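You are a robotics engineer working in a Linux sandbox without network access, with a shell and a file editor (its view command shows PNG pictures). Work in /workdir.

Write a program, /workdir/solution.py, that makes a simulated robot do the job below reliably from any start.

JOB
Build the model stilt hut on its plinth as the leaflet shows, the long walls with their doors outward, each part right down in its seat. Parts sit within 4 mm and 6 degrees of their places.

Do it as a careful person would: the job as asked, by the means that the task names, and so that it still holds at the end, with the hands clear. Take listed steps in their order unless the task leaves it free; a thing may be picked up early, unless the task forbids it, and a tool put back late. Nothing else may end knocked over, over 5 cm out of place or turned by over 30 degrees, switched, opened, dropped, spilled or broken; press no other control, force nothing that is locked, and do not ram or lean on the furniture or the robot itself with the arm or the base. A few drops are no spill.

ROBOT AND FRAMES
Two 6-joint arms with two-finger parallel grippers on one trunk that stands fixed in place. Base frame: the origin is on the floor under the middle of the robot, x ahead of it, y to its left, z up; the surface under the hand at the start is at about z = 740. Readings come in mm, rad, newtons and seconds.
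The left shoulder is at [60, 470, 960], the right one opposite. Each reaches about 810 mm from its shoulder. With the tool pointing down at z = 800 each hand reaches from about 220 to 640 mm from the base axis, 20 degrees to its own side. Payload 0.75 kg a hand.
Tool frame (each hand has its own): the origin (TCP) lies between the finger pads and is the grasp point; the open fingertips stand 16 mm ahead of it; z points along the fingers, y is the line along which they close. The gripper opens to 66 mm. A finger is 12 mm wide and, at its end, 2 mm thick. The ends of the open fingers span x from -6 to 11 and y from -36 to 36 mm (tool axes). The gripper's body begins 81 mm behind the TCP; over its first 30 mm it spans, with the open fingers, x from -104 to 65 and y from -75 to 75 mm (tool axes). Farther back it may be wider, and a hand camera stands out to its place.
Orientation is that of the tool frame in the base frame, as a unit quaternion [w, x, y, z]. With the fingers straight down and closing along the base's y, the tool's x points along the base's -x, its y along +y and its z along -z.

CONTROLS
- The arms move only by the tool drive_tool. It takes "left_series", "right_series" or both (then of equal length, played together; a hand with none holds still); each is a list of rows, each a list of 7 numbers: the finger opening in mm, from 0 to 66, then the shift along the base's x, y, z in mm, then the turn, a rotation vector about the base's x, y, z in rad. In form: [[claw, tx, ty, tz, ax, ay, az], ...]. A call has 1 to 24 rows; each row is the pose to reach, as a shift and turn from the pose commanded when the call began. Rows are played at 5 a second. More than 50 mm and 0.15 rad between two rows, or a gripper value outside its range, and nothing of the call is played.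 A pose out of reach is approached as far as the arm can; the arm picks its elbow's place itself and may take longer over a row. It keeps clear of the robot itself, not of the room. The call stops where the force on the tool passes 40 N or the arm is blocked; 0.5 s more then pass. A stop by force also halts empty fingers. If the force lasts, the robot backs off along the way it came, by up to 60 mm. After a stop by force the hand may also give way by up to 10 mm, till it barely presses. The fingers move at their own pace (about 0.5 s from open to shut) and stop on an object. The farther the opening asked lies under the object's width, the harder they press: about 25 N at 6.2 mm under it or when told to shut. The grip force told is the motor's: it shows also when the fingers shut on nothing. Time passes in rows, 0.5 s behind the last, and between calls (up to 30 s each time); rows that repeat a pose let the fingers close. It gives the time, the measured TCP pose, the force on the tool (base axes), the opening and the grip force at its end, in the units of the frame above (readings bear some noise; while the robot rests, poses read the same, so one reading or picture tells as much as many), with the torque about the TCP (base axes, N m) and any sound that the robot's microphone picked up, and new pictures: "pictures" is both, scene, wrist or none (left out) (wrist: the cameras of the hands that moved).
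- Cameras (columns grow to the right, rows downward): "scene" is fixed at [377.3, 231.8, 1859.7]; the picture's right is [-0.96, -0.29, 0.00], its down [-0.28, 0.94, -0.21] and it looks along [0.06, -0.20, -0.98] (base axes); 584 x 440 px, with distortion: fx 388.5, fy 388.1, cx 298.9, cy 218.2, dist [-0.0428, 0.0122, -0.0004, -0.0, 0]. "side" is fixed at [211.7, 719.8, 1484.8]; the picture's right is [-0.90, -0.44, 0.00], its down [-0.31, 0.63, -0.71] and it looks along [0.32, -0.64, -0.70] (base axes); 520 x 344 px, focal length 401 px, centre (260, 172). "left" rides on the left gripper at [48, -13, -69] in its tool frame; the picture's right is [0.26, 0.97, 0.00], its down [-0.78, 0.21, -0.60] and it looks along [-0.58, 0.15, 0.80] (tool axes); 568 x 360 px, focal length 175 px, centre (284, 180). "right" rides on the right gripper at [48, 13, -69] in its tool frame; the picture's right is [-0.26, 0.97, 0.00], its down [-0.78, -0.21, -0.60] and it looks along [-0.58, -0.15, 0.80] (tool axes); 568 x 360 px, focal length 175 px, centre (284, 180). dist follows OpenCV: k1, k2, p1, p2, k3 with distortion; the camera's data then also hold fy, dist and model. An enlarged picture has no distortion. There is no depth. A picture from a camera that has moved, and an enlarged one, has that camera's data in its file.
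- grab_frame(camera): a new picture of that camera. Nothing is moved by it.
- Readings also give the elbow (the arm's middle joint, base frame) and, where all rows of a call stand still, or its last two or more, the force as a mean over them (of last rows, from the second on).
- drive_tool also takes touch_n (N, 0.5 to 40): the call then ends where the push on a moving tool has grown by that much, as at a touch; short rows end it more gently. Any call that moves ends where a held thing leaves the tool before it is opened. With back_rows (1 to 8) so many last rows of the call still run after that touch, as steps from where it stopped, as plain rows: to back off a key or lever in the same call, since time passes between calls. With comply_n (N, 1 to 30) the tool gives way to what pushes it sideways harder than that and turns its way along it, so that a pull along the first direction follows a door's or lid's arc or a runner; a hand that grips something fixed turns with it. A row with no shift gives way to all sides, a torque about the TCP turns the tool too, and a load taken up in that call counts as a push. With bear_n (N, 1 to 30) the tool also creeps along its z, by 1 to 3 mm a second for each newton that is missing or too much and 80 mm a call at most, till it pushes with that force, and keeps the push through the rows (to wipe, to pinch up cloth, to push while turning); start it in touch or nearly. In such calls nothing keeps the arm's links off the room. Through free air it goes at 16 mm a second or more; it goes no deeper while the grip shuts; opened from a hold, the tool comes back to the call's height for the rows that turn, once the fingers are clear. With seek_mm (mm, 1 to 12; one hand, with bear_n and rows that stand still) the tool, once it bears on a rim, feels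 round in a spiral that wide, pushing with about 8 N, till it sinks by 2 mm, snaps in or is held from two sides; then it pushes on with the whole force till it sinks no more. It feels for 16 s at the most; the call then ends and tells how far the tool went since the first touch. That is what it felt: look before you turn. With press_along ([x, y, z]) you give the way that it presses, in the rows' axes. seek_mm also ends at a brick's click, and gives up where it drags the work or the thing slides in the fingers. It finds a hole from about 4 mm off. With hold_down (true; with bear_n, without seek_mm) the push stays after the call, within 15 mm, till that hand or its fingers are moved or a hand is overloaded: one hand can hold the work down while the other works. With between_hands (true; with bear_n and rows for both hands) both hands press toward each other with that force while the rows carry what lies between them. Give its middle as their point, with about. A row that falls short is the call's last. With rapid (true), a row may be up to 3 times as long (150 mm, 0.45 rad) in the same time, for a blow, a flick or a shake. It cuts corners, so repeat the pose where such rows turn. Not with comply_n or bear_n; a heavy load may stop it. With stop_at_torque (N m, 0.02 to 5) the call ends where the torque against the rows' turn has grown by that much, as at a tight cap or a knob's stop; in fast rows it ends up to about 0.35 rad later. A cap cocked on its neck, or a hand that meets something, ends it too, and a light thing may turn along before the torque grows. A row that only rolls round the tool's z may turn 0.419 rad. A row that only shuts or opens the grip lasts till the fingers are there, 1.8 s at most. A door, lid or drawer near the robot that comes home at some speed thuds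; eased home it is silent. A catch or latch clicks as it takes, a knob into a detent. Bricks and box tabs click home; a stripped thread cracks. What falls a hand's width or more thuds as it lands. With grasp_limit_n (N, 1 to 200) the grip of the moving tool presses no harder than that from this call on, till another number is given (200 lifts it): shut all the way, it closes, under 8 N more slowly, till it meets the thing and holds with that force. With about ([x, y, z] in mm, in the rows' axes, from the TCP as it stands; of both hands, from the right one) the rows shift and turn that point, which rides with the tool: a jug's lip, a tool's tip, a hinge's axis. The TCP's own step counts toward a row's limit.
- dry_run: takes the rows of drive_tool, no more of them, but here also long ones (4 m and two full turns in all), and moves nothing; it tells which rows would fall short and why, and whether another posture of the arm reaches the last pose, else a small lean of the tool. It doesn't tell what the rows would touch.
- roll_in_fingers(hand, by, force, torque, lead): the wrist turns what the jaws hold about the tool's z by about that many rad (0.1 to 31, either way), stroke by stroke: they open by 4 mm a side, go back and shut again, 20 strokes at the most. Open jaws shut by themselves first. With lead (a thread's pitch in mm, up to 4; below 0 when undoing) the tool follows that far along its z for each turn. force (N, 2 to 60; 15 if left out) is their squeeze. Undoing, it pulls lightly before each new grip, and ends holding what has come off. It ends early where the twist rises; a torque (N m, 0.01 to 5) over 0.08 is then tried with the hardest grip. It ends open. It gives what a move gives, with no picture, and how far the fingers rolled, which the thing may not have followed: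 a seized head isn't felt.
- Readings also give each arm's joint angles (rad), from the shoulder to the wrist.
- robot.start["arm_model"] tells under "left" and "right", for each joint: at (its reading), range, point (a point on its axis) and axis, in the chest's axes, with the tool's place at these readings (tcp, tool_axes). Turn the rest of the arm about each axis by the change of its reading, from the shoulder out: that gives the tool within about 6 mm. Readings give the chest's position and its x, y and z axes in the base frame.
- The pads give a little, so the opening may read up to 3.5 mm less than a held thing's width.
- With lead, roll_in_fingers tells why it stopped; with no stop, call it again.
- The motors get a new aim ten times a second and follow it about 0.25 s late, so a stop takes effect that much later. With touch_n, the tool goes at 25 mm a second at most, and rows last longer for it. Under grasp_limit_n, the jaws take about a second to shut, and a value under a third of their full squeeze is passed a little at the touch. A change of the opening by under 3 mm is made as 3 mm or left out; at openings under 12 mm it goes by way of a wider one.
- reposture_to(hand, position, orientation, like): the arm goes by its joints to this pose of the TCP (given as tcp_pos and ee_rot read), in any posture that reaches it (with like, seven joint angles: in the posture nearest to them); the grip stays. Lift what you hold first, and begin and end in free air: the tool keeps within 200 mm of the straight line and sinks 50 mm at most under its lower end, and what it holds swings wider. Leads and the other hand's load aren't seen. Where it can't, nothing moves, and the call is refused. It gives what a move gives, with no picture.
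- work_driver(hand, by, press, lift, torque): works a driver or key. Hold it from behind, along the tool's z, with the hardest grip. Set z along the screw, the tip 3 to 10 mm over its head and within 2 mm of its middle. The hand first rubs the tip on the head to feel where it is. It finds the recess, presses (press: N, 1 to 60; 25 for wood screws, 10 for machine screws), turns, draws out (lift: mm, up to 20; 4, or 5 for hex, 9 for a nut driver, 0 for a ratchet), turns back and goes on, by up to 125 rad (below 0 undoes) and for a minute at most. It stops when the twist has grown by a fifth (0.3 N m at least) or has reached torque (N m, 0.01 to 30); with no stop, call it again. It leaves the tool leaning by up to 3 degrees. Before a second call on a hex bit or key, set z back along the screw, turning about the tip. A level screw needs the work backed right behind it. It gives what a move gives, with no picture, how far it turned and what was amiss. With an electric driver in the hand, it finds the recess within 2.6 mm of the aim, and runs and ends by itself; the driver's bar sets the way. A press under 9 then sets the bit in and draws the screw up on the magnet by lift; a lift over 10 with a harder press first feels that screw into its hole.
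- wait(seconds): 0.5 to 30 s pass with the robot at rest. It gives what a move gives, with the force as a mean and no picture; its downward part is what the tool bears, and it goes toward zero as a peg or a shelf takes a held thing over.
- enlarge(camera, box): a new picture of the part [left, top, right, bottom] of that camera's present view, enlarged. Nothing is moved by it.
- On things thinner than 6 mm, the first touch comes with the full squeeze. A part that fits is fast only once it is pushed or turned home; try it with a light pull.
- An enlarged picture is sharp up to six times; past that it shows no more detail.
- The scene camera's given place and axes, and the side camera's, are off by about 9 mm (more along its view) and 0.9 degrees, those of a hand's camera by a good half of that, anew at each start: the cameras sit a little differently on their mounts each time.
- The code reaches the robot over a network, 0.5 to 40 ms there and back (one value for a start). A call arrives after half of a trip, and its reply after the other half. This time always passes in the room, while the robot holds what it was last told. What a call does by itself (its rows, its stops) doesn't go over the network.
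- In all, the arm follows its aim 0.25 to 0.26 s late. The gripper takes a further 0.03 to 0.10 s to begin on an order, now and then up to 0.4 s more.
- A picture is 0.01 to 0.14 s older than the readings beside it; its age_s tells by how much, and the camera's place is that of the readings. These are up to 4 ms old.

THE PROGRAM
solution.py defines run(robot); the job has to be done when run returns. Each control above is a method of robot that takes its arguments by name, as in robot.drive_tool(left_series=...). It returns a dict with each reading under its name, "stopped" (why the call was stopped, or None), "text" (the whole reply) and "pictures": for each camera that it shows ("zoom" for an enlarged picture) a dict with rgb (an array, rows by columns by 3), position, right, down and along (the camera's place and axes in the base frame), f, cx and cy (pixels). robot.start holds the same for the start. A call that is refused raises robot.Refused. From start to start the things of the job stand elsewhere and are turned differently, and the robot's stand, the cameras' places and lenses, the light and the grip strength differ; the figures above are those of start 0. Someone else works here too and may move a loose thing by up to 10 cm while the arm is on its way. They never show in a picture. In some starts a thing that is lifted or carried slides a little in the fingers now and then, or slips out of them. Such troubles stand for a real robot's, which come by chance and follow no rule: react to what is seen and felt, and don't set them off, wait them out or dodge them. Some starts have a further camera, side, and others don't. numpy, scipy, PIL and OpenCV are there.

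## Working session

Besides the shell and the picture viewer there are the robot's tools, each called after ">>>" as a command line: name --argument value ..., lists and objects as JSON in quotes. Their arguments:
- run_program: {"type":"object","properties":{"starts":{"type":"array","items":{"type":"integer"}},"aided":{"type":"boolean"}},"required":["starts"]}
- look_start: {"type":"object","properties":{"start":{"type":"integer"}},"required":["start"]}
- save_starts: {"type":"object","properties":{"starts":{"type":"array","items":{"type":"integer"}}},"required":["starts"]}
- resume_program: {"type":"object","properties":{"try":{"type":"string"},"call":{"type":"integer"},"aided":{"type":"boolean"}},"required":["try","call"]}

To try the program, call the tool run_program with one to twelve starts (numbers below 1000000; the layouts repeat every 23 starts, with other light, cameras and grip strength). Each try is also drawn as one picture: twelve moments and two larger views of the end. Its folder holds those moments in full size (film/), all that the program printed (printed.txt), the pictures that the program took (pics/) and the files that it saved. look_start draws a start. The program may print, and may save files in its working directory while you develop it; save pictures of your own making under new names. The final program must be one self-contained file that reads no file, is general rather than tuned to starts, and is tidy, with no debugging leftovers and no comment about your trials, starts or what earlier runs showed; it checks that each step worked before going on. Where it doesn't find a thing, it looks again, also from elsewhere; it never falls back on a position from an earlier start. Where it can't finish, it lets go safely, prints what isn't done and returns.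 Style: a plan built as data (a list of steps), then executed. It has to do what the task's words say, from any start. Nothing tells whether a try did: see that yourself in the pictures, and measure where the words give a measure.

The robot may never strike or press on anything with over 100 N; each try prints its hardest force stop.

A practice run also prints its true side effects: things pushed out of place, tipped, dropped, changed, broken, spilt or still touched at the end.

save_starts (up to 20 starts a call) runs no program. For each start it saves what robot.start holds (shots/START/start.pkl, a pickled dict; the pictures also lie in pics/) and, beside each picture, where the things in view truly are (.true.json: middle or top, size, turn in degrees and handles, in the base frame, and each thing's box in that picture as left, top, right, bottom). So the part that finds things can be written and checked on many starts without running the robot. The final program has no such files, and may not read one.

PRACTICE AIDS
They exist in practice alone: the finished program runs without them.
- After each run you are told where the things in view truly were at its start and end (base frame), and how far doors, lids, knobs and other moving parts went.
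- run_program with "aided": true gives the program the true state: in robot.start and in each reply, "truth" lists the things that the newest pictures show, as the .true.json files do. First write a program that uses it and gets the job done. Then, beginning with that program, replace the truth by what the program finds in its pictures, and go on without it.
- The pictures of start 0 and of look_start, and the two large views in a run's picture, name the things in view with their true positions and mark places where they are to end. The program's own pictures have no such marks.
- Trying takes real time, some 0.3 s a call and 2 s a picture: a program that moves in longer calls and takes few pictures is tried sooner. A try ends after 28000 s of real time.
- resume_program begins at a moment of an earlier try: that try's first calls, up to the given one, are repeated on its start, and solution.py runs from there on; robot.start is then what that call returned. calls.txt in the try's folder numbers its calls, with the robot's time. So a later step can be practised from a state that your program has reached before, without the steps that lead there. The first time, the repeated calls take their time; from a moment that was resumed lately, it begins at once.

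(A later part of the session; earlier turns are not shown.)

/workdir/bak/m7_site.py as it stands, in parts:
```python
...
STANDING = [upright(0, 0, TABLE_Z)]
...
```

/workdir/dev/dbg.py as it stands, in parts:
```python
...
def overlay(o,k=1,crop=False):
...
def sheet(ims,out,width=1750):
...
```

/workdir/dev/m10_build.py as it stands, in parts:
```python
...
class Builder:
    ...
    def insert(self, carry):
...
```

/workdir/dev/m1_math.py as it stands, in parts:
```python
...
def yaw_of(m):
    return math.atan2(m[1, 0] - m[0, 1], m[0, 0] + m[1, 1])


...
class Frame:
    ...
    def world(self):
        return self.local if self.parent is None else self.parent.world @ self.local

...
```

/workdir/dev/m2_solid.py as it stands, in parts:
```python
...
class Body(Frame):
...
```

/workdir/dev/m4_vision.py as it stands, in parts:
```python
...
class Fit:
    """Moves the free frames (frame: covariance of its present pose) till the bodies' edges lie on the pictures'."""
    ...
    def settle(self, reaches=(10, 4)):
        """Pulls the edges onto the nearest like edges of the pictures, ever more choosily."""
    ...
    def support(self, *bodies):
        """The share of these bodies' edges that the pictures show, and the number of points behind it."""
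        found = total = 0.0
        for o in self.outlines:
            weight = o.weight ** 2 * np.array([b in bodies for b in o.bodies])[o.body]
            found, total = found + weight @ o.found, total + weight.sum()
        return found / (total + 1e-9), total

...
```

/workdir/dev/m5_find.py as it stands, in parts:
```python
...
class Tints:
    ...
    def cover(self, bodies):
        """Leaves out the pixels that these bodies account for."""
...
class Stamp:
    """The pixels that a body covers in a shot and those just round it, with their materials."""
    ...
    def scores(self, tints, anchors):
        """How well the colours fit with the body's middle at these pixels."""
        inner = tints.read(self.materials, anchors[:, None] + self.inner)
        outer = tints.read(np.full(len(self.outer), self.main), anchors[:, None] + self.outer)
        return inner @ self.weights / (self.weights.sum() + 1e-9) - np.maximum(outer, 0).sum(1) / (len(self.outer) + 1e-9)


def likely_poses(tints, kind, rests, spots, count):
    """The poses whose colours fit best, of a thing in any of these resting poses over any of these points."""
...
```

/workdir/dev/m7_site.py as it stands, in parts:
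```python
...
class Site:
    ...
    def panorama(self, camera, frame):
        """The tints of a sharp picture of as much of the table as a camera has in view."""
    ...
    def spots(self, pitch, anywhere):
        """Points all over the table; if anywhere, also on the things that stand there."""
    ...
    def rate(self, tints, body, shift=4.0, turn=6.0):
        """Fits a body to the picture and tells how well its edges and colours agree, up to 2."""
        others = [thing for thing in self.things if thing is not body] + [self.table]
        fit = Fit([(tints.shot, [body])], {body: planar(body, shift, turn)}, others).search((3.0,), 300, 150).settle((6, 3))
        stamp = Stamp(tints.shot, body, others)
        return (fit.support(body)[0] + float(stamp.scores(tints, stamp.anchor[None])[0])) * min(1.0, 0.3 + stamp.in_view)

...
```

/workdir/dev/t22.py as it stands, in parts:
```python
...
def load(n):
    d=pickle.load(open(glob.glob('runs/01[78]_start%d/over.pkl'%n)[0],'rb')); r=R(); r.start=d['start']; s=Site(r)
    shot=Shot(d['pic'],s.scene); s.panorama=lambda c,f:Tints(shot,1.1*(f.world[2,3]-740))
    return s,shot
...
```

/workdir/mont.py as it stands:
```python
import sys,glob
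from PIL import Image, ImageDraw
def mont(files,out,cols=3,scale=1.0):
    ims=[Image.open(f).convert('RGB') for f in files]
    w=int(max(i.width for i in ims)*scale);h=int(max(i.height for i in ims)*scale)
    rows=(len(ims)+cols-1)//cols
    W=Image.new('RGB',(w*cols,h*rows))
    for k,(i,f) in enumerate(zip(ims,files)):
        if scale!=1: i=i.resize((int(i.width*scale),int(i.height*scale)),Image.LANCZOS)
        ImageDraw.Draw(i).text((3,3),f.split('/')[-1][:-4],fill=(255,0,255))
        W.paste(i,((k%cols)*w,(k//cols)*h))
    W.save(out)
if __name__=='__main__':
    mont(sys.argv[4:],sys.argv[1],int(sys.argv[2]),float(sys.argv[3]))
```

```bash
cd /workdir; cat dev/runner.py dev/harness.py dev/brief.sh dev/cfg.json dev/tracing.py; cat dev/t22.py dev/t34.py dev/t28.py dev/dbg.py
```

```text
import sys; sys.path.insert(0,'/workdir/dev')
from m10_build import *
import harness, traceback, os, json
def run(robot):
    cfg=json.load(open('/workdir/dev/cfg.json'))
    robot=harness.Counting(robot); first=0
    if robot.start['t']>0:
        first=cfg['step']; b,robot.n=harness.load(robot,'/workdir/runs/%s/ck%02d.pkl'%(cfg['run'],first))
    else: b=Builder(robot)
    plan=make_plan(b)
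    for i,(name,action,args) in list(enumerate(plan))[first:cfg.get('last',99)]:
        harness.save(robot,(b,robot.n),'ck%02d.pkl'%i); note('STEP',i,name,'call',robot.n)
        try: action(*args)
        except Exception: note(traceback.format_exc()); break
"dev runner with checkpoints"
import pickle, glob, os, traceback, time, json
import m3_kit, tracing
class P(pickle.Pickler):
    def persistent_id(s,o):
        if o is s.robot: return 'robot'
        for k,v in m3_kit.SHAPES.items():
            if o is v: return 'shape:'+k
class U(pickle.Unpickler):
    def persistent_load(s,i): return s.robot if i=='robot' else m3_kit.SHAPES[i[6:]]
def save(robot,obj,name):
    with open(name,'wb') as f: p=P(f); p.robot=robot; p.dump(obj)
def load(robot,name):
    with open(name,'rb') as f: u=U(f); u.robot=robot; return u.load()
class Counting:
    "wraps the robot, counts calls"
    def __init__(s,robot,n=0): s._r=robot; s.n=n; s.start=robot.start; s.Refused=robot.Refused; s.truth=robot.start.get('truth')
    def __getattr__(s,k):
        f=getattr(s._r,k)
        def g(**a):
            s.n+=1; r=f(**a); s.truth=r.get('truth',s.truth)
            if r.get('stopped') or 'sound' in r.get('text','') or 'heard' in r.get('text',''): tracing.note('! call',s.n,k,repr(r.get('stopped')),'|',r['text'][:330].replace('\n',' / '))
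            return r
        return g
#!/bin/bash
# brief.sh rundir : short view of the log
grep -E "^==|^STEP|rests|seated|stuck|Error|Trouble|TROUBLE|line [0-9]+|^!" $1/log.txt | cut -c1-170 | awk '/^STEP/{printf "\n%s %s c%s",$2,$3,$NF;next} {gsub(/ +/," "); printf " |%s",$0} END{print ""}'
{"run":"029_start7","step":15}
import numpy as np, cv2, os, time
np.set_printoptions(suppress=True,precision=2,linewidth=200)
_out=None; count=[0]; T0=time.time(); quiet=[False]
def note(*a):
    global _out
    if quiet[0]: print(*a); return
    if _out is None: _out=open('log.txt','w')
    print(*[round(float(x),2) if isinstance(x,(float,np.floating)) else x for x in a],file=_out,flush=True)
def draw(o,k):
    im=cv2.resize(o.shot.rgb,None,fx=k,fy=k,interpolation=cv2.INTER_CUBIC).copy()
    for p,f,s in zip(o.pixel,getattr(o,'found',np.ones(len(o.body))),o.signed):
        c=((0,255,0) if s else (0,255,255)) if f>.5 else ((255,0,0) if s else (255,0,255)); q=(p+.5)*k-.5
        cv2.circle(im,(int(round(q[0]*8)),int(round(q[1]*8))),6,c,-1,shift=3)
    return im
def show(name,fit):
    os.makedirs('fits',exist_ok=True); count[0]+=1
    ims=[draw(o,1) for o in fit.outlines]
    if not ims: return
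    h=max(i.shape[0] for i in ims); im=np.hstack([np.pad(i,((0,h-i.shape[0]),(0,0),(0,0))) for i in ims])
    cv2.imwrite('fits/%03d_%s.jpg'%(count[0],name),im[...,::-1],[cv2.IMWRITE_JPEG_QUALITY,92]); note('  #%d %s t%d'%(count[0],name,time.time()-T0))
"offline survey on all layouts"
import os; os.environ['OMP_NUM_THREADS']='1'; os.environ['OPENBLAS_NUM_THREADS']='1'
import sys; sys.path.insert(0,'/workdir/dev')
import tracing
from m7_site import *
import m7_site
import pickle,glob,time,json,multiprocessing as mp
cv2.setNumThreads(1)
class R: pass
def load(n):
    d=pickle.load(open(glob.glob('runs/01[78]_start%d/over.pkl'%n)[0],'rb')); r=R(); r.start=d['start']; s=Site(r)
    shot=Shot(d['pic'],s.scene); s.panorama=lambda c,f:Tints(shot,1.1*(f.world[2,3]-740))
    return s,shot
def one(n):
    s,shot=load(n); log=[]; m7_site.note=lambda *a:log.append(a)
    m7_site.show=lambda name,fit:cv2.imwrite('v/sv%d.jpg'%n,tracing.draw(fit.outlines[0],1)[...,::-1])
    t=time.time(); s.first_survey(); t=time.time()-t
    miss={k:c-len(s.named(k)) for k,c in KIT.items() if c!=len(s.named(k))}
    pickle.dump((s.table.local,s.scene.local,[(b.name,b.world) for b in s.things]),open('v/lay%d.pkl'%n,'wb'))
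    return '%d t%.0f miss %s low %s'%(n,t,miss,[(b.name,round(float(b.rating),2)) for b in s.things if getattr(b,'rating',2)<1.35])
if __name__=='__main__':
    ns=[int(a) for a in sys.argv[1:]] or range(23,46)
    with mp.Pool(2) as p:
        for r in p.imap(one,ns): print(r,flush=True)
import sys; sys.path.insert(0,'/workdir/dev')
from t22 import *
def two(n):
    s,shot=load(n); log=[]; m7_site.note=lambda *a:log.append(a); m7_site.show=lambda *a:0
    s.first_survey(); tab,cam,th=pickle.load(open('v/old/lay%d.pkl'%n,'rb'))
    out=[n,[l for l in log if l[0] in('flag','boat','end')],[(k,m[:2,3].round()) for k,m in th if k in('flag','boat')]]
    s.complete(s.panorama('scene',s.scene)); out.append([l for l in log[-3:]])
    im=shot.rgb.copy()
    cv2.imwrite('v/sv%d.jpg'%n,tracing.draw(Fit([(shot,s.things+[s.table])],{}).settle((3,)).outlines[0],1)[...,::-1])
    return out
if __name__=='__main__':
    with mp.Pool(2) as p:
        for r in p.imap(two,[int(a) for a in sys.argv[1:]]): print(*r,sep='\n  ',flush=True)
"offline: plan all carries on a layout"
import sys; sys.path.insert(0,'/workdir/dev')
from t22 import *
from m10_build import *
TRUE=[(528,5,0),(474,-74,0),(572,59,0),(469,-38,0),(522,50,0),(531,44,0),(541,-27,0),(492,90,0),(542,-121,0),(577,-20,0),(546,-51,0),(507,-75,0),(540,-84,0),(548,-25,0),(478,-70,0),(485,-102,0),(419,25,0),(477,76,0),(458,73,0),(546,-133,0),(484,24,0),(577,30,0),(581,-11,0)]
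def world(n):
    s,shot=load(n); b=Builder(s.robot); s=b.site; tab,cam,th=pickle.load(open('v/lay%d.pkl'%n,'rb')); s.table.local=tab; s.things=[Body(k,SHAPES[k],m) for k,m in th]
    x,y,yaw=TRUE[n-23]; P=s.plinth.world; D=upright(x,y,740,yaw_of(P))@inverse(P)
    for t in s.things+[s.table]: t.local=D@t.local
    return b
def one(n):
    b=world(n); P=b.site.plinth; out=''; t=time.time()
    for stage in b.stages:
        for seat in sorted(stage,key=lambda e:-(P.world@e.place)[0,3]):
            out+=' '+seat.kind[:2]
            for k in range(3):
                if not b.loose(seat.kind): out+='?'; break
                c=b.planner.next_carry(seat,b.loose(seat.kind))
                if not np.isfinite(c.cost): out+='!!'; b.site.things.remove(b.loose(seat.kind)[0]); break
                out+='%s%.0f'%(c.hand.name[0].upper(),c.cost)+('^' if c.lift else '')
                if c.seat: b.site.things.remove(c.part); break
                c.part.local=c.place
            b.site.things.append(Body(seat.kind,SHAPES[seat.kind],seat.place,P))
    return '%d (%d,%d,%d) t%.0f'%(n-23,*P.world[:2,3],yaw_of(P.world)/DEG,time.time()-t)+out
if __name__=='__main__':
    ns=[int(a)+23 for a in sys.argv[1:]] or range(23,46)
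    with mp.Pool(2) as p:
        for r in p.imap(one,ns): print(r,flush=True)
import json,glob,pickle
from m4_vision import *
from PIL import Image
def load(f):
    d=json.load(open(f[:-4]+'.json')); d={k:(np.array(v) if isinstance(v,list) else v) for k,v in d.items()}
    d['rgb']=np.array(Image.open(f).convert('RGB')); return d
def campose(p):
    R=np.array([p['right'],p['down'],p['along']]).T
    return pose(p['position'],Rotation.from_matrix(R).as_matrix())
def overlay(o,k=1,crop=False):
    im=cv2.resize(o.shot.rgb,None,fx=k,fy=k,interpolation=cv2.INTER_CUBIC).copy()
    fo=getattr(o,'found',np.ones(len(o.body)))
    for p,f,s in zip(o.pixel,fo,o.signed):
        c=((0,255,0) if s else (0,255,255)) if f>.5 else ((255,0,0) if s else (255,0,255))
        q=(p+.5)*k-.5
        cv2.circle(im,(int(round(q[0]*8)),int(round(q[1]*8))),8 if k>1 else 3,c,-1,shift=3)
    if crop:
        lo=np.maximum((o.pixel.min(0)-15)*k,0).astype(int); hi=((o.pixel.max(0)+15)*k).astype(int)
        im=im[lo[1]:hi[1],lo[0]:hi[0]]
    return im
def sheet(ims,out,width=1750):
    x=y=h=0; pos=[]
    for im in ims:
        if x+im.shape[1]>width and x: x=0;y+=h;h=0
        pos.append((x,y)); x+=im.shape[1]+2; h=max(h,im.shape[0]+2)
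    W=np.zeros((y+h,max(p[0]+i.shape[1] for p,i in zip(pos,ims)),3),np.uint8)
    for (x,y),im in zip(pos,ims): W[y:y+im.shape[0],x:x+im.shape[1]]=im
    Image.fromarray(W).save(out)
```

View /workdir/v/sv27.jpg

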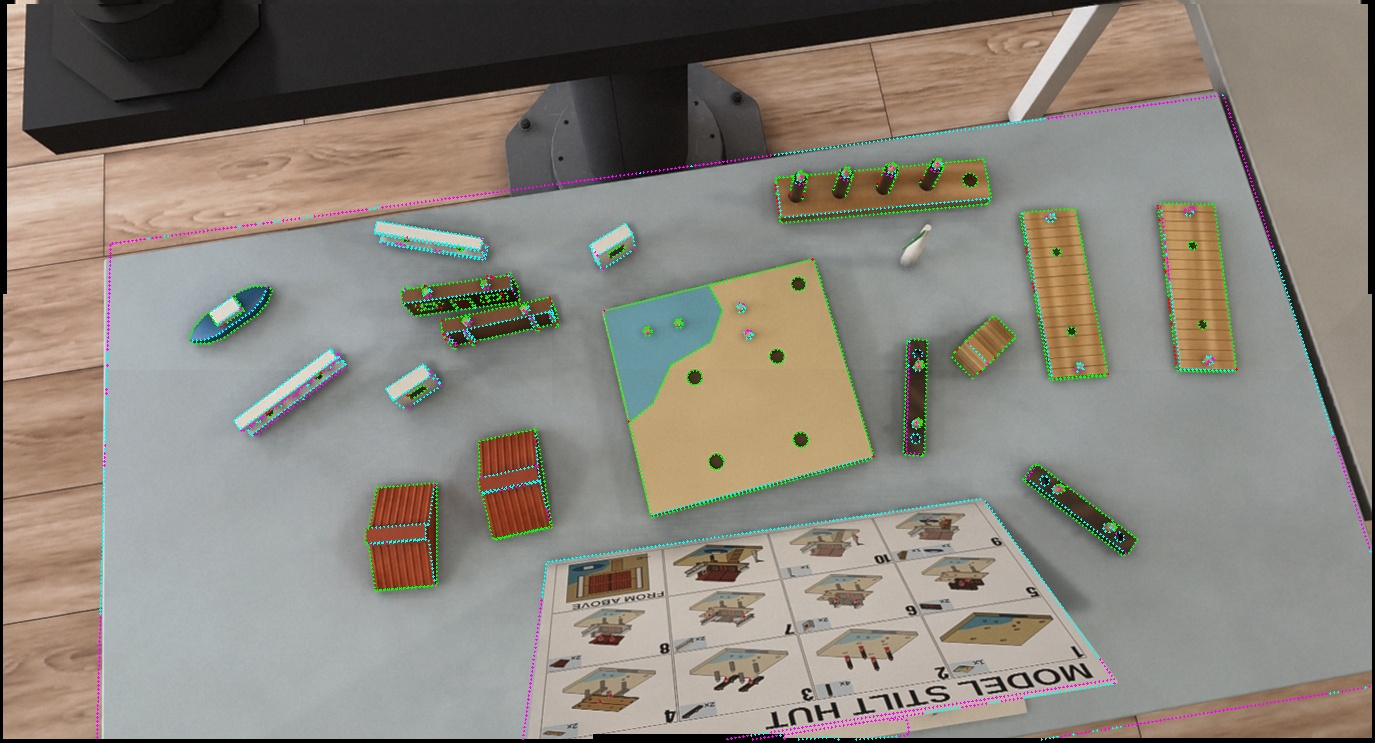

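```bash
cd /workdir; ls runs; ls runs/029_start7; bash dev/brief.sh runs/029_start7 | cut -c1-600; tail -30 runs/029_start7/calls.txt | cut -c1-200; cat dev/t31.py | head -50
```

```text
003_start0
004_start0
005_start0
006_start0
007_start12
007_start14
007_start16
007_start19
007_start2
007_start8
008_start16
009_start3
009_start5
010_start3
011_start3
012_start0
012_start4
013_start7
014_start7
015_start7
016_start7
017_start23
017_start24
017_start25
017_start26
017_start27
017_start28
017_start29
017_start30
017_start31
017_start32
017_start33
017_start34
018_start35
018_start36
018_start37
018_start38
018_start39
018_start40
018_start41
018_start42
018_start43
018_start44
018_start45
019_start0
020_start0
021_start16
021_start7
022_start7
023_start7
024_start7
025_start7
026_start7
027_start7
028_start7
029_start16
029_start7
030_start7
031_start4
031_start7
calls.txt
ck00.pkl
ck01.pkl
ck02.pkl
ck03.pkl
ck04.pkl
ck05.pkl
ck06.pkl
ck07.pkl
ck08.pkl
ck09.pkl
ck10.pkl
ck11.pkl
ck12.pkl
ck13.pkl
ck14.pkl
ck15.pkl
film
film.png
fits
log.txt
pics
printed.txt
solution.py

0 survey c0
1 calibrate c11
2 calibrate c28
3 stilt c46 |== back right stilt left cost 1.58 lift 0.0 tilt 23.0 at [-0.91 0.91 45.6 ] t 54.8 | rests 14.58 | stuck at [ 2.13 -1.1 14.75 -0.5 -1.02 0.47] | rests -1.06 | seated 0.91 [ 0.48 0.08 -0.62 0.29 0.33 -0.01]
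4 stilt c107 |== back left stilt left cost 1.15 lift 0.0 tilt 23.0 at [-0.91 0.91 45.6 ] t 143.7 | rests 17.42 | stuck at [ 1.74 -2.41 17.13 -1.62 -1.67 -0.36] | rests -0.79 | seated 0.93 [ 0.41 0.05 -0.4 0.32 0.31 0.01]
5 stilt c164 |== front right stilt left cost 1.07 lift 0.0 tilt 12.0 at [ 0.28 -0.08 45.18] t 190.7 | rests 16.29 | stuck at [ 0.24 -0.34 15.53 0.94 0.95 0.41] | rests -0.71 | seated 0.93 [ 0.23 0.01 -0.16 -0.11 0.3 -0. ]
6 stilt c226 |== front left stilt left cost 0.86 lift 0.0 tilt 12.0 at [-1.81 -3.13 44.2 ] t 242.5 | rests -0.36 | seated 0.92 [-0.17 0.11 0.01 -0.1 -0.49 -0. ]
7 beam c271 |== right beam left cost 1.27 lift 0.0 tilt 23.0 at [ 0. -4.97 16.96] t 282.6 | rests -0.11 | seated 0.94 [ 0.17 0.7 0.04 -0.14 0.07 0.22]
8 beam c313 |== left beam left cost 0.78 lift 0.0 tilt 12.0 at [ 0. -3.62 17.4 ] t 324.9 | rests 0.02 | seated 0.91 [-0.14 0.17 -0.14 0.11 -0.83 0.59]
9 deck c357 |== back deck board left cost 1.87 lift 0.0 tilt 23.0 at [15.57 0. 16.96] t 367.9 | rests -0.61 | seated 0.86 [ 0.03 -0.55 0.04 0.16 -0.01 0.18]
10 deck c399 |== front deck board left cost 3.08 lift 7.61 tilt 12.0 at [ 0.29 0. 18.38] t 412.3 | rests 7.45 | seated 0.85 [ 0.13 0.11 0.14 -0.03 -0.24 -0.21]
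11 wall c436 |== back long wall left cost 2.28 lift 0.0 tilt 40.0 at [14.61 0. 51.78] t 448.1 | rests 0.1 | seated 0.85 [-0.35 -0.4 0.03 0.5 0.42 0.11]
12 wall c473 |== front long wall left cost 0.7 lift 0.0 tilt 12.0 at [ 0.29 0. 42.98] t 481.1 | rests 0.92 | seated 0.71 [ 0.37 -0.39 0.6 -1.03 -0.23 0.14]
13 end c512 |== right end wall left cost 2.76 lift 0.0 tilt 32.0 at [ 0. 2.54 57.46] t 514.8 | rests 1.17 | seated 0.95 [-0.54 -0.09 0.4 -0.31 -0.4 1.16]
14 end c560 |== left end wall RELAY right cost 4.39 lift 0.0 tilt 0.0 at [ 0. 2. 27.] t 92.8 | rests -0.18 |== left end wall left cost 0.93 lift 0.0 tilt 12.0 at [ 0. -0.29 51.18] t 561.2 | rests 0.02 | seated 0.93 [-0.76 -0.29 0.78 -0.02 -0.16 0.4 ]
15 railing c647 |== right railing left cost 3.42 lift 0.0 tilt 32.0 at [ 0. 43.94 40.27] t 637.0 | File "solution.py", line 9, in run | File "/workdir/dev/m10_build.py", line 180, in fill | File "/workdir/dev/m10_build.py", line 153, in insert | File "/workdir/dev/m9_hand.py", line 227, in align | File "/workdir/dev/m9_hand.py", line 65, in travel | raise Trouble("the hand was stopped on its way") |m9_hand.Trouble: the hand was stopped on its way
634 627.3 s drive_tool
635 628.1 s drive_tool
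636 628.8 s drive_tool
637 629.6 s drive_tool
638 630.3 s drive_tool
639 631.1 s drive_tool
640 632.0 s drive_tool
641 632.8 s drive_tool
642 633.5 s drive_tool
643 634.3 s drive_tool
644 635.4 s drive_tool
645 637.0 s drive_tool
646 637.0 s grab_frame
647 637.0 s enlarge
648 643.0 s drive_tool
649 645.0 s drive_tool
650 645.0 s grab_frame
651 645.0 s enlarge
652 645.9 s drive_tool
653 646.7 s drive_tool
654 647.4 s drive_tool
655 647.5 s grab_frame
656 647.5 s enlarge
657 648.4 s drive_tool
658 649.1 s drive_tool
659 649.9 s drive_tool
660 650.6 s drive_tool
661 651.8 s drive_tool
662 653.1 s drive_tool
663 655.4 s drive_tool
"offline: plinth displacement study"
import sys; sys.path.insert(0,'/workdir/dev')
from t28 import *
import m8_plan
GRIPS['stairs']+=[grip(1,15,(-30.2+8.66*i,30.2),(9.87*i,9.87*(i+1))) for i in (2,3,4)]
def options():
    b=world(23); P=Body('plinth',SHAPES['plinth'],upright(500,0,740)); built=[P]; out=[]
    for stage in b.stages:
        for seat in stage:
            if seat.kind in('stilt',): continue
            g=b.planner.grasps_of(seat.kind)
            mates=[Body(s.kind,SHAPES[s.kind],s.place,P) for s in stage if s is not seat and seat.kind not in ('deck','wall','roof')]
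            rel=Relief(built+mates); tools=(P.world@np.array(seat.variants))[:,None]@g.tools; n=len(tools); tools=tools.reshape(-1,4,4); op=np.tile(np.minimum(g.widths+5,66),n)
            need=np.maximum(rel.lift(placed_fingers(tools,op),2,1.0),rel.lift(placed(tools,PALM_POINTS[1]),8,4))
            ok=need<=seat.spare; out.append((seat,inverse(P.world)@tools[ok],np.tile(g.costs,n)[ok]+0.5*(need[ok]>0)))
        built+=[Body(s.kind,SHAPES[s.kind],s.place,P) for s in stage]
    return out
OPT=options()
def cost(b,P):
    return np.array([min((np.maximum(strain(h,P@t),strain(h,raised(P@t,s.depth+12)))+c).min() for h in b.hands) for s,t,c in OPT])
def one(n):
    b=world(n); P=b.site.plinth.world; c=cost(b,P); txt='%d (%d,%d,%d) '%(n-23,*P[:2,3],yaw_of(P)/DEG)+' '.join('%s%.1f'%(s.kind[:2],x) for (s,_,_),x in zip(OPT,c) if x>2.8)
    if c.max()>4:
        for name,moves in (('shift',[(40*math.cos(a),40*math.sin(a),0) for a in np.arange(90,271,22.5)*DEG]),('turn',[(0,0,t) for t in(-22,-11,11,22)]),('both',[(40*math.cos(a),40*math.sin(a),t) for a in np.arange(90,271,45)*DEG for t in(-22,-11,11,22)])):
            r=sorted((cost(b,pose(P[:3,3]+(x,y,0),rot_z(t*DEG)@P[:3,:3])).max(),round(x),round(y),t) for x,y,t in moves)
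            txt+='\n      %s '%name+' '.join('%.1f(%d,%d,%d)'%e for e in r[:3])
    return txt
if __name__=='__main__':
    ns=[int(a)+23 for a in sys.argv[1:]] or range(23,46)
    with mp.Pool(2) as p:
        for r in p.imap(one,ns): print(r,flush=True)
```

```bash
cd /workdir; cat > dev/t35.py <<'E'
import sys; sys.path.insert(0,'/workdir/dev')
from t22 import *
from dbg import overlay, sheet
def two(n):
    s,shot=load(n); log=[]; m7_site.note=lambda *a:log.append(a); m7_site.show=lambda *a:0
    tab,cam,th=pickle.load(open('v/old/lay%d.pkl'%n,'rb')); s.table.local=tab; s.scene.local=cam
    s.things=[Body(k,SHAPES[k],m) for k,m in th if k!='flag']; old=[m for k,m in th if k=='flag']
    tints=s.panorama('scene',s.scene); tints.cover(s.things)
    places=likely_poses(tints,'flag',[STANDING],s.spots(4,False),8); out=[]; ims=[]
    for m in old+places[:4]:
        b=Body('flag',SHAPES['flag'],m); r=s.rate(tints,b)
        fit=Fit([(shot,[b])],{},s.things+[s.table]).settle((3,)); st=Stamp(shot,b,s.things+[s.table])
        out.append('%.2f sup %.2f st %.2f (%d,%d,%d)'%(r,fit.support(b)[0],st.scores(tints,st.anchor[None])[0],*b.world[:2,3],yaw_of(b.world)/DEG))
        if len(ims)<2: ims.append(overlay(fit.outlines[0],4,True))
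    return n,out,ims
if __name__=='__main__':
    I=[]
    with mp.Pool(2) as p:
        for n,o,ims in p.imap(two,[int(a) for a in sys.argv[1:]]): print(n,' | '.join(o),flush=True); I+=ims
    sheet(I,'v/a.jpg',1500)
E
python3 dev/t35.py 27 43 42 34 23 24
```

```text
27 1.23 sup 0.84 st 0.38 (420,244,119) | 0.38 sup 0.33 st 0.05 (841,100,-134) | 0.40 sup 0.40 st -0.00 (845,128,-135) | 0.10 sup 0.18 st -0.13 (845,104,157) | 0.42 sup 0.33 st 0.08 (420,244,-21)
43 1.04 sup 0.65 st 0.41 (500,304,-152) | 1.11 sup 0.83 st 0.30 (496,303,-154) | 0.36 sup 0.20 st 0.12 (501,304,134) | 0.36 sup 0.26 st 0.11 (496,302,-66) | 0.32 sup 0.18 st 0.09 (504,305,-21)
42 
34 0.42 sup 0.47 st 0.18 (854,136,89) | 0.33 sup 0.40 st 0.23 (770,123,67)
23 1.43 sup 0.94 st 0.49 (304,237,-179) | 1.44 sup 0.91 st 0.51 (303,237,-179) | 0.46 sup 0.23 st 0.23 (304,237,-136) | 0.39 sup 0.23 st 0.15 (304,238,-89)
24 1.52 sup 0.91 st 0.64 (668,331,115) | 1.55 sup 0.87 st 0.66 (668,332,114) | 0.84 sup 0.38 st 0.44 (668,331,-90) | 0.83 sup 0.52 st 0.32 (668,332,73) | 0.53 sup 0.34 st 0.18 (668,328,-157)
```

View /workdir/v/a.jpg

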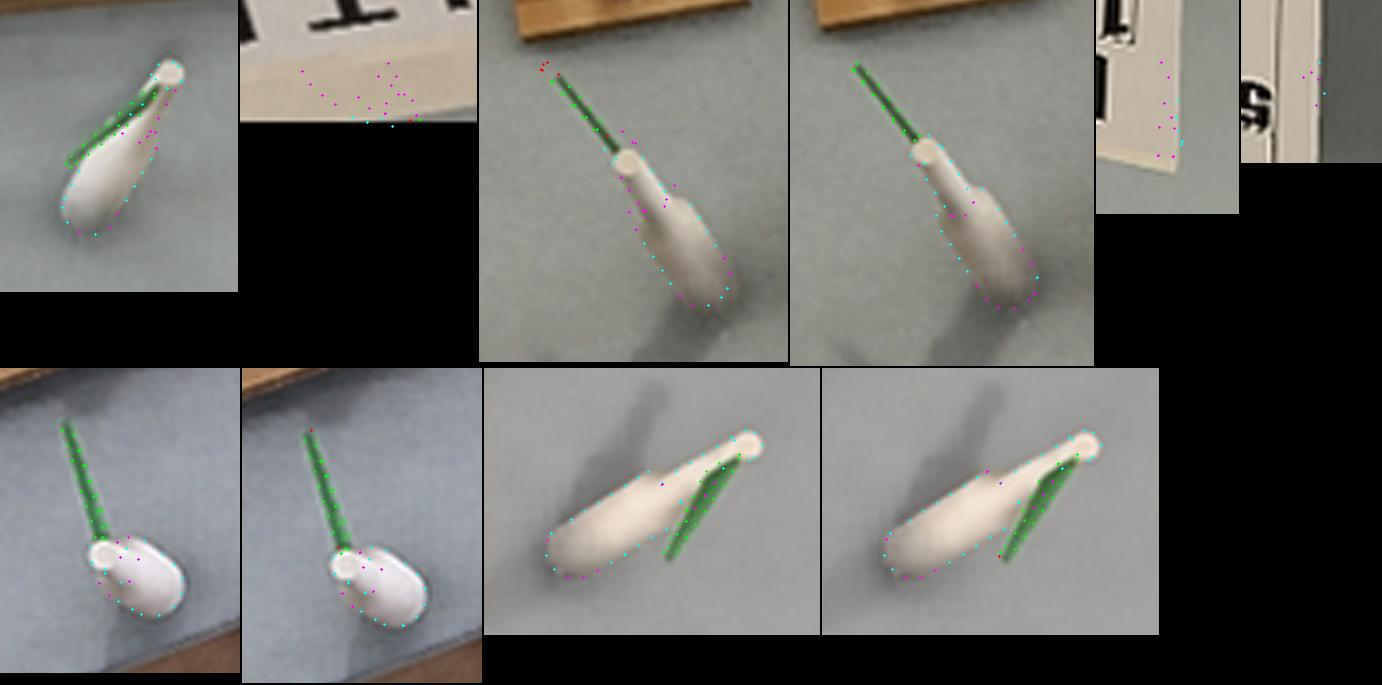

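```bash
cd /workdir; python3 - <<'E'
import json,glob
for n in (19,11,18,3):
    for f in glob.glob('shots/%d/*true.json'%n)+glob.glob('shots/%d/pics/*true.json'%n):
        d=json.load(open(f)); d=d if isinstance(d,list) else d.get('things',d)
        print(n,f.split('/')[-1],[(t['name'],t.get('middle',t.get('top'))) for t in d if 'flag' in t['name'] or 'gable' in t['name'] or 'end' in t['name']])
E
python3 mont.py v/a.jpg 2 0.62 v/sv42.jpg v/sv34.jpg v/sv41.jpg v/sv26.jpg
```

```text
19 000_side.true.json [('white end wall', None), ('white end wall', None)]
19 000_scene.true.json [('white end wall', None), ('white end wall', None)]
19 000_right.true.json [('white end wall', None), ('white end wall', None)]
19 000_left.true.json [('white end wall', None), ('white end wall', None)]
11 000_side.true.json [('white end wall', None), ('white end wall', None)]
11 000_scene.true.json [('white end wall', None), ('white end wall', None)]
11 000_right.true.json [('white end wall', None), ('white end wall', None)]
11 000_left.true.json [('white end wall', None), ('white end wall', None)]
18 000_side.true.json [('white end wall', None), ('white end wall', None)]
18 000_scene.true.json [('white end wall', None), ('white end wall', None)]
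18 000_right.true.json [('white end wall', None), ('white end wall', None)]
18 000_left.true.json [('white end wall', None), ('white end wall', None)]
3 000_side.true.json [('white end wall', None), ('white end wall', None)]
3 000_scene.true.json [('white end wall', None), ('white end wall', None)]
3 000_right.true.json [('white end wall', None), ('white end wall', None)]
3 000_left.true.json [('white end wall', None), ('white end wall', None)]
```

View /workdir/v/a.jpg

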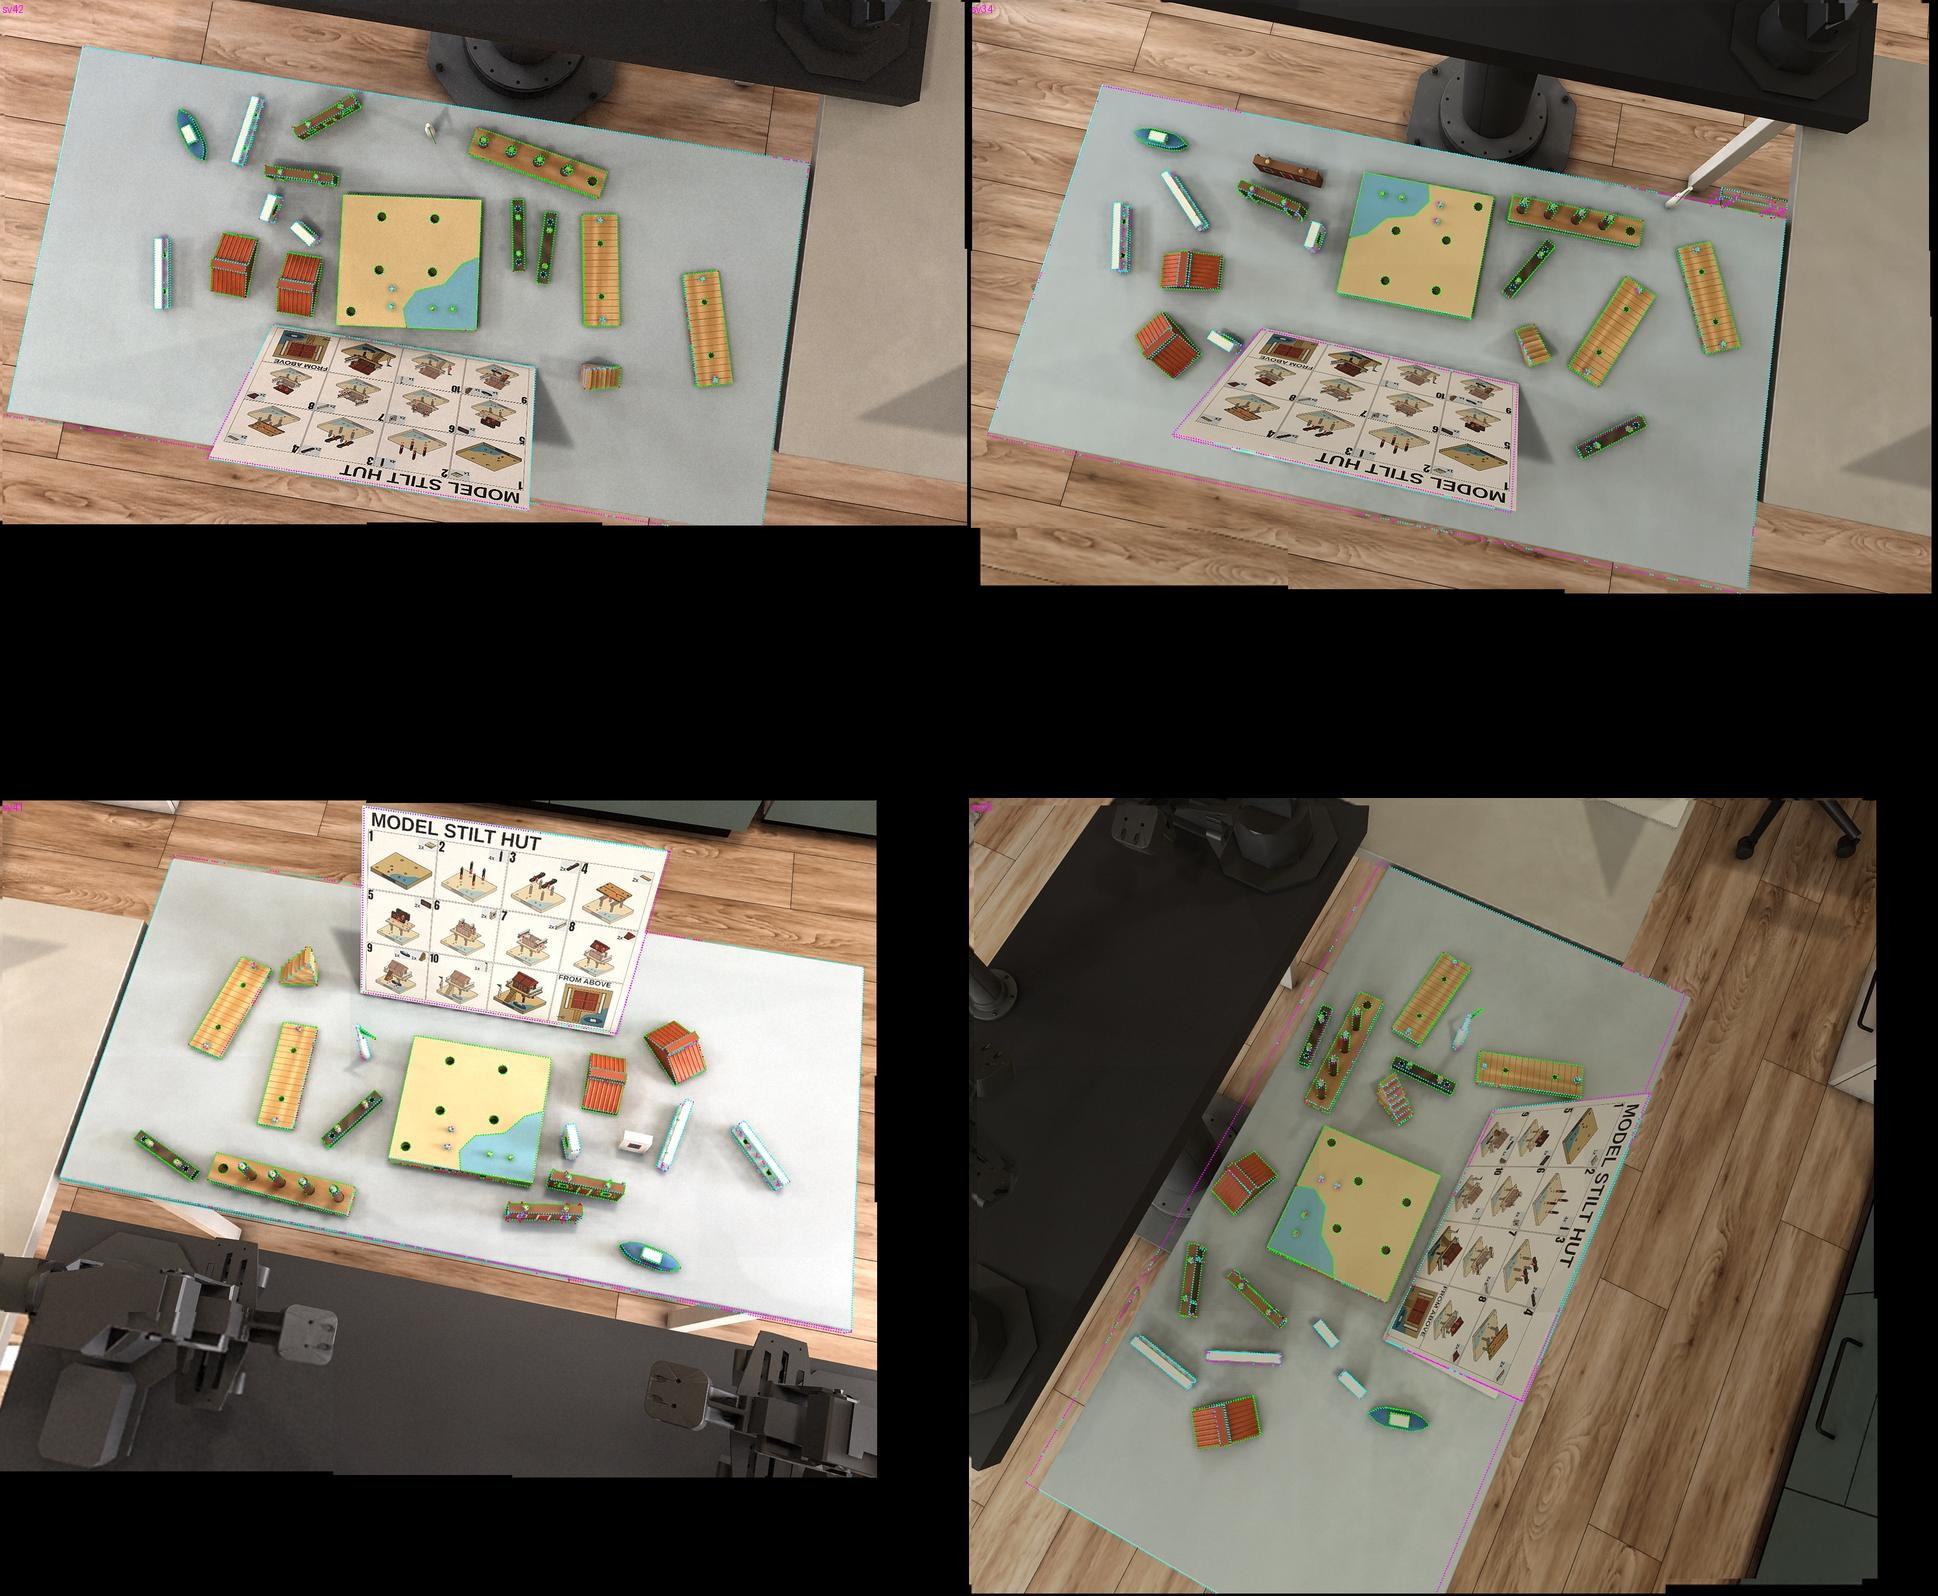

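```bash
cd /workdir; cat dev/x1.py; grep -v "#" runs/031_start4/log.txt | tail -32 | cut -c1-200; cat runs/031_start4/printed.txt | tail -5; cat dev/t33.py
```

```text
import sys; sys.path.insert(0,'/workdir/dev')
from m10_build import *
import harness, traceback
def run(robot):
    robot=harness.Counting(robot); b=Builder(robot)
    for name,action,args in make_plan(b)[:3]: action(*args)
    harness.save(robot,(b,robot.n),'ck03.pkl')
    tests=[('railing',1,0,1.0),('railing',1,22,2.0),('railing',1,40,0),('deck',0,50,0),('deck',0,35,0),('beam',1,38,0),('wall',0,22,0),('roof',0,0,0)]
    for kind,axis,lever,soft in tests:
      try:
        g=b.planner.grasps_of(kind); best=(np.inf,)
        touch=placed(g.tools,np.array([[2.,0,12]]))[:,0]
        for part in b.loose(kind):
            for h in b.hands:
                c=b.planner.pick_costs(h,h.relief(part),part.world,g)+abs(abs(touch[:,axis])-lever)/2+(g.widths>50)*(kind=='roof')*9+0.3*g.costs
                if c.min()<best[0]: best=(c.min(),h,part,c.argmin())
        _,h,part,i=best; note('==',kind,h.name,'touch',touch[i],'tilt',lean_of(-g.tools[i])/DEG,'w',g.widths[i],'cost',g.costs[i])
        place=part.world; b.clear_for(h); h.pick(part,g.tools[i],g.widths[i]); part.was=part.local
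        note('  force',h.reply[h.name+'_finger_force'])
        h.check_hold(h.play(1,4)); here=h.hand.world
        robot.wait(seconds=10); h.check_hold(h.play(1,4))
        h.travel(h.aimed((400,200,950),-30,20,0)); h.travel(here); h.check_hold(h.play(1,4))
        h.align(lambda:place,np.zeros((1,3)),0,2.5)
        if soft:
            h.send([h.commanded]*5,grasp_limit_n=soft); note('  force soft',h.reply[h.name+'_finger_force'],h.width); h.check_hold(h.play(1,4))
        note('  rests',h.lower(h.holding(place),apply(part.local,np.zeros((1,3))),4 if soft else 1.5)); 
        if soft: note('  force soft',h.reply[h.name+'_finger_force'],h.width); h.check_hold(h.play(3,4)); h.send([h.commanded],grasp_limit_n=200)
        h.release(g.widths[i]); part.local=place; h.look(apply(part.world,part.shape.middle),part,planar(part,3,3))
      except Exception:
        note(traceback.format_exc()[-200:]); h.held=None; part.parent=None; b.site.things.remove(part); h.set_opening(60)
  hover 0.54 0.77
  lower 4.77 [-0.71 -0.33  5.59] [-0.74  0.3   0.09] [-16.6  -4.5   1.6] None
  lower 1.77 [0.48 0.35 4.93] [-0.63  0.03  0.1 ] [0.8 0.9 3. ] None
  lower -0.0 [0.15 0.43 1.35] [-0.49 -0.09  0.16] [3.9 1.9 2.5] None
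  lower -1.5 [ 0.34  0.43 -0.38] [-0.48 -0.1   0.16] [-4.1 -1.4  3. ] None
  gripped 13.2 13.6 [ 0.3   0.    0.53 -0.   -0.01  0.  ]
  force 28.0
  alone 0.95 [-0.29  0.01 -0.13  0.23 -0.36 -0.09]
  look roof [  0.96 334.92] all [  0.94 483.8 ] bias [ 0.13  0.22  0.56 -0.27 -0.39  0.03] sd [0.07 0.07 0.19 0.13 0.19 0.1 ]
  in hand [-0.29  0.02 -0.13  0.23 -0.36 -0.09]
  alone 0.96 [-0.01 -0.02  0.02  0.01  0.02 -0.04]
  look roof [  0.96 334.92] all [  0.94 486.72] bias [ 0.25  0.16 -0.99 -0.02 -0.27  0.04] sd [0.07 0.07 0.19 0.11 0.18 0.09]
  in hand [-0.3   0.   -0.1   0.25 -0.35 -0.13]
  alone 0.95 [-0.03 -0.02  0.    0.01  0.02 -0.  ]
  look roof [  0.96 336.76] all [  0.95 482.16] bias [-0.15  0.24  0.63 -0.07 -0.01  0.01] sd [0.07 0.07 0.19 0.11 0.18 0.09]
  in hand [-0.33 -0.01 -0.1   0.27 -0.33 -0.14]
  alone 0.96 [-0.01 -0.01  0.01  0.    0.02 -0.02]
  alone 0.96 [-0.01 -0.01  0.01  0.    0.02 -0.02]
  look roof [  0.96 336.76] all [  0.95 487.12] bias [-0.17  0.28  0.73 -0.09  0.01  0.  ] sd [0.07 0.07 0.14 0.11 0.15 0.09]
  in hand [-0.33 -0.02 -0.09  0.28 -0.32 -0.15]
  hover 1.14 -0.37
  alone 0.95 [ 0.01 -0.01  0.01 -0.   -0.    0.01]
  look roof [  0.95 335.92] all [  0.95 477.8 ] bias [-0.07  0.16  0.63 -0.05  0.03 -0.  ] sd [0.06 0.05 0.12 0.09 0.12 0.07]
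  in hand [-0.33 -0.02 -0.08  0.28 -0.31 -0.14]
  hover 1.15 -0.17
  lower -0.97 [ 2.41  0.03 -0.58] [-0.08 -0.5   0.42] [9.  3.1 5.3] None
  lower -2.47 [ 2.46  0.21 -0.58] [ 0.   -0.5   0.39] [3.4 0.9 6.2] None
  lower -3.97 [ 2.65  0.26 -0.69] [ 0.07 -0.62  0.35] [13.6  5.3  9.4] None
  lower -5.47 [ 2.67  0.3  -0.74] [ 0.08 -0.64  0.35] [6.3 3.  9.3] None
  rests -0.75
  alone 0.92 [ 0.87 -2.23 -0.05  0.02 -0.02  0.49]
  look roof [  0.95 364.28] all [  0.94 500.48] bias [ 0.06 -0.04  0.37 -0.28 -0.32  0.01] sd [0.86 0.86 0.05 0.05 0.05 0.28]
import sys; sys.path.insert(0,'/workdir/dev')
from m8_plan import *
import time
for k,rs in RESTS.items():
    t=time.time(); pool=Grasps.of(k,rs); print(k,len(pool),len(Grasps.of(k,rs[:1]).suited(rs[0])),end=': ')
    for i,r in enumerate(rs):
        g=pool.suited(r); print(' |',i,len(g),' '.join('>%d:%d/%.1f'%(j,len(s),s.costs.min()) for j,q in enumerate(rs) if j!=i and (i or j<2) and len(s:=g.suited(q))),end='')
    print('   t',round(time.time()-t,1))
```

```bash
cd /workdir; for r in runs/0[012]*; do if grep -qi "socket\|drag\|push" $r/solution.py 2>/dev/null; then echo $r; fi; done; python3 dev/t33.py; cat runs/020_start0/solution.py | head -5; ls runs/016_start7 runs/015_start7
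```

```text
runs/008_start16
stilt 1620 1416:  | 0 1474 >1:37/0.6 | 1 138 >0:37/0.6   t 0.3
flag 3060 466:  | 0 544 >1:7/0.8 | 1 198 >0:7/0.8 | 2 198  | 3 138 >0:33/0.5 | 4 198  | 5 198 >0:7/0.8   t 0.4
beam 3000 424:  | 0 424  | 1 544 >3:51/1.7 >4:51/1.7 | 2 544 >3:51/1.7 >4:51/1.7 | 3 520 >0:114/0.4 >1:51/1.7 >2:51/1.7 | 4 520 >0:114/0.4 >1:51/1.7 >2:51/1.7   t 0.3
deck 330 232:  | 0 232  | 1 0    t 0.0
wall 4440 544:  | 0 788  | 1 302 >3:37/1.9 >4:37/1.9 | 2 220 >3:14/1.9 >4:14/1.9 | 3 508 >0:120/2.1 >1:37/1.9 >2:14/1.9 | 4 508 >0:120/2.1 >1:37/1.9 >2:14/1.9   t 0.4
end 3360 456:  | 0 876 >1:46/0.4 | 1 384 >0:46/0.4 >3:22/0.4 >4:22/0.4 >5:46/0.4 | 2 384 >0:46/0.4 >3:22/0.4 >4:22/0.4 >5:46/0.4 | 3 852 >0:178/0.2 >1:22/0.4 >2:22/0.4 >5:178/0.2 | 4 852 >0:178/0.2 >1:22/0.4 >2:22/0.4 >5:178/0.2 | 5 876 >1:46/0.4 >2:46/0.4 >3:178/0.2 >4:178/0.2   t 0.3
railing 2880 436:  | 0 508  | 1 222 >3:58/0.7 >4:66/0.7 | 2 222 >3:66/0.7 >4:58/0.7 | 3 896 >0:156/0.8 >1:58/0.7 >2:66/0.7 >5:111/0.8 | 4 896 >0:156/0.8 >1:66/0.7 >2:58/0.7 >5:111/0.8 | 5 320 >3:111/0.8 >4:111/0.8   t 0.3
boat 900 170:  | 0 170 >1:5/0.9 | 1 163 >0:5/0.9 | 2 163 >0:5/0.9 | 3 156    t 0.1
roof 1702 606:  | 0 606 >1:72/0.9 | 1 188 >0:72/0.9 | 2 188 >0:72/0.9 | 3 360 >4:182/0.2 | 4 360 >3:182/0.2   t 0.2
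stairs 3130 912:  | 0 1084 >1:44/0.5 | 1 48 >0:44/0.5 | 2 48 >0:44/0.5 | 3 758 >0:237/0.2 | 4 626    t 0.3
import sys; sys.path.insert(0,'/workdir/dev')
from m10_build import *
import harness, traceback, pickle
def run(robot):
    robot=harness.Counting(robot)
runs/015_start7:
calls.txt
film
film.png
log.txt
pics
printed.txt
solution.py

runs/016_start7:
calls.txt
film
film.png
log.txt
pics
printed.txt
solution.py
```

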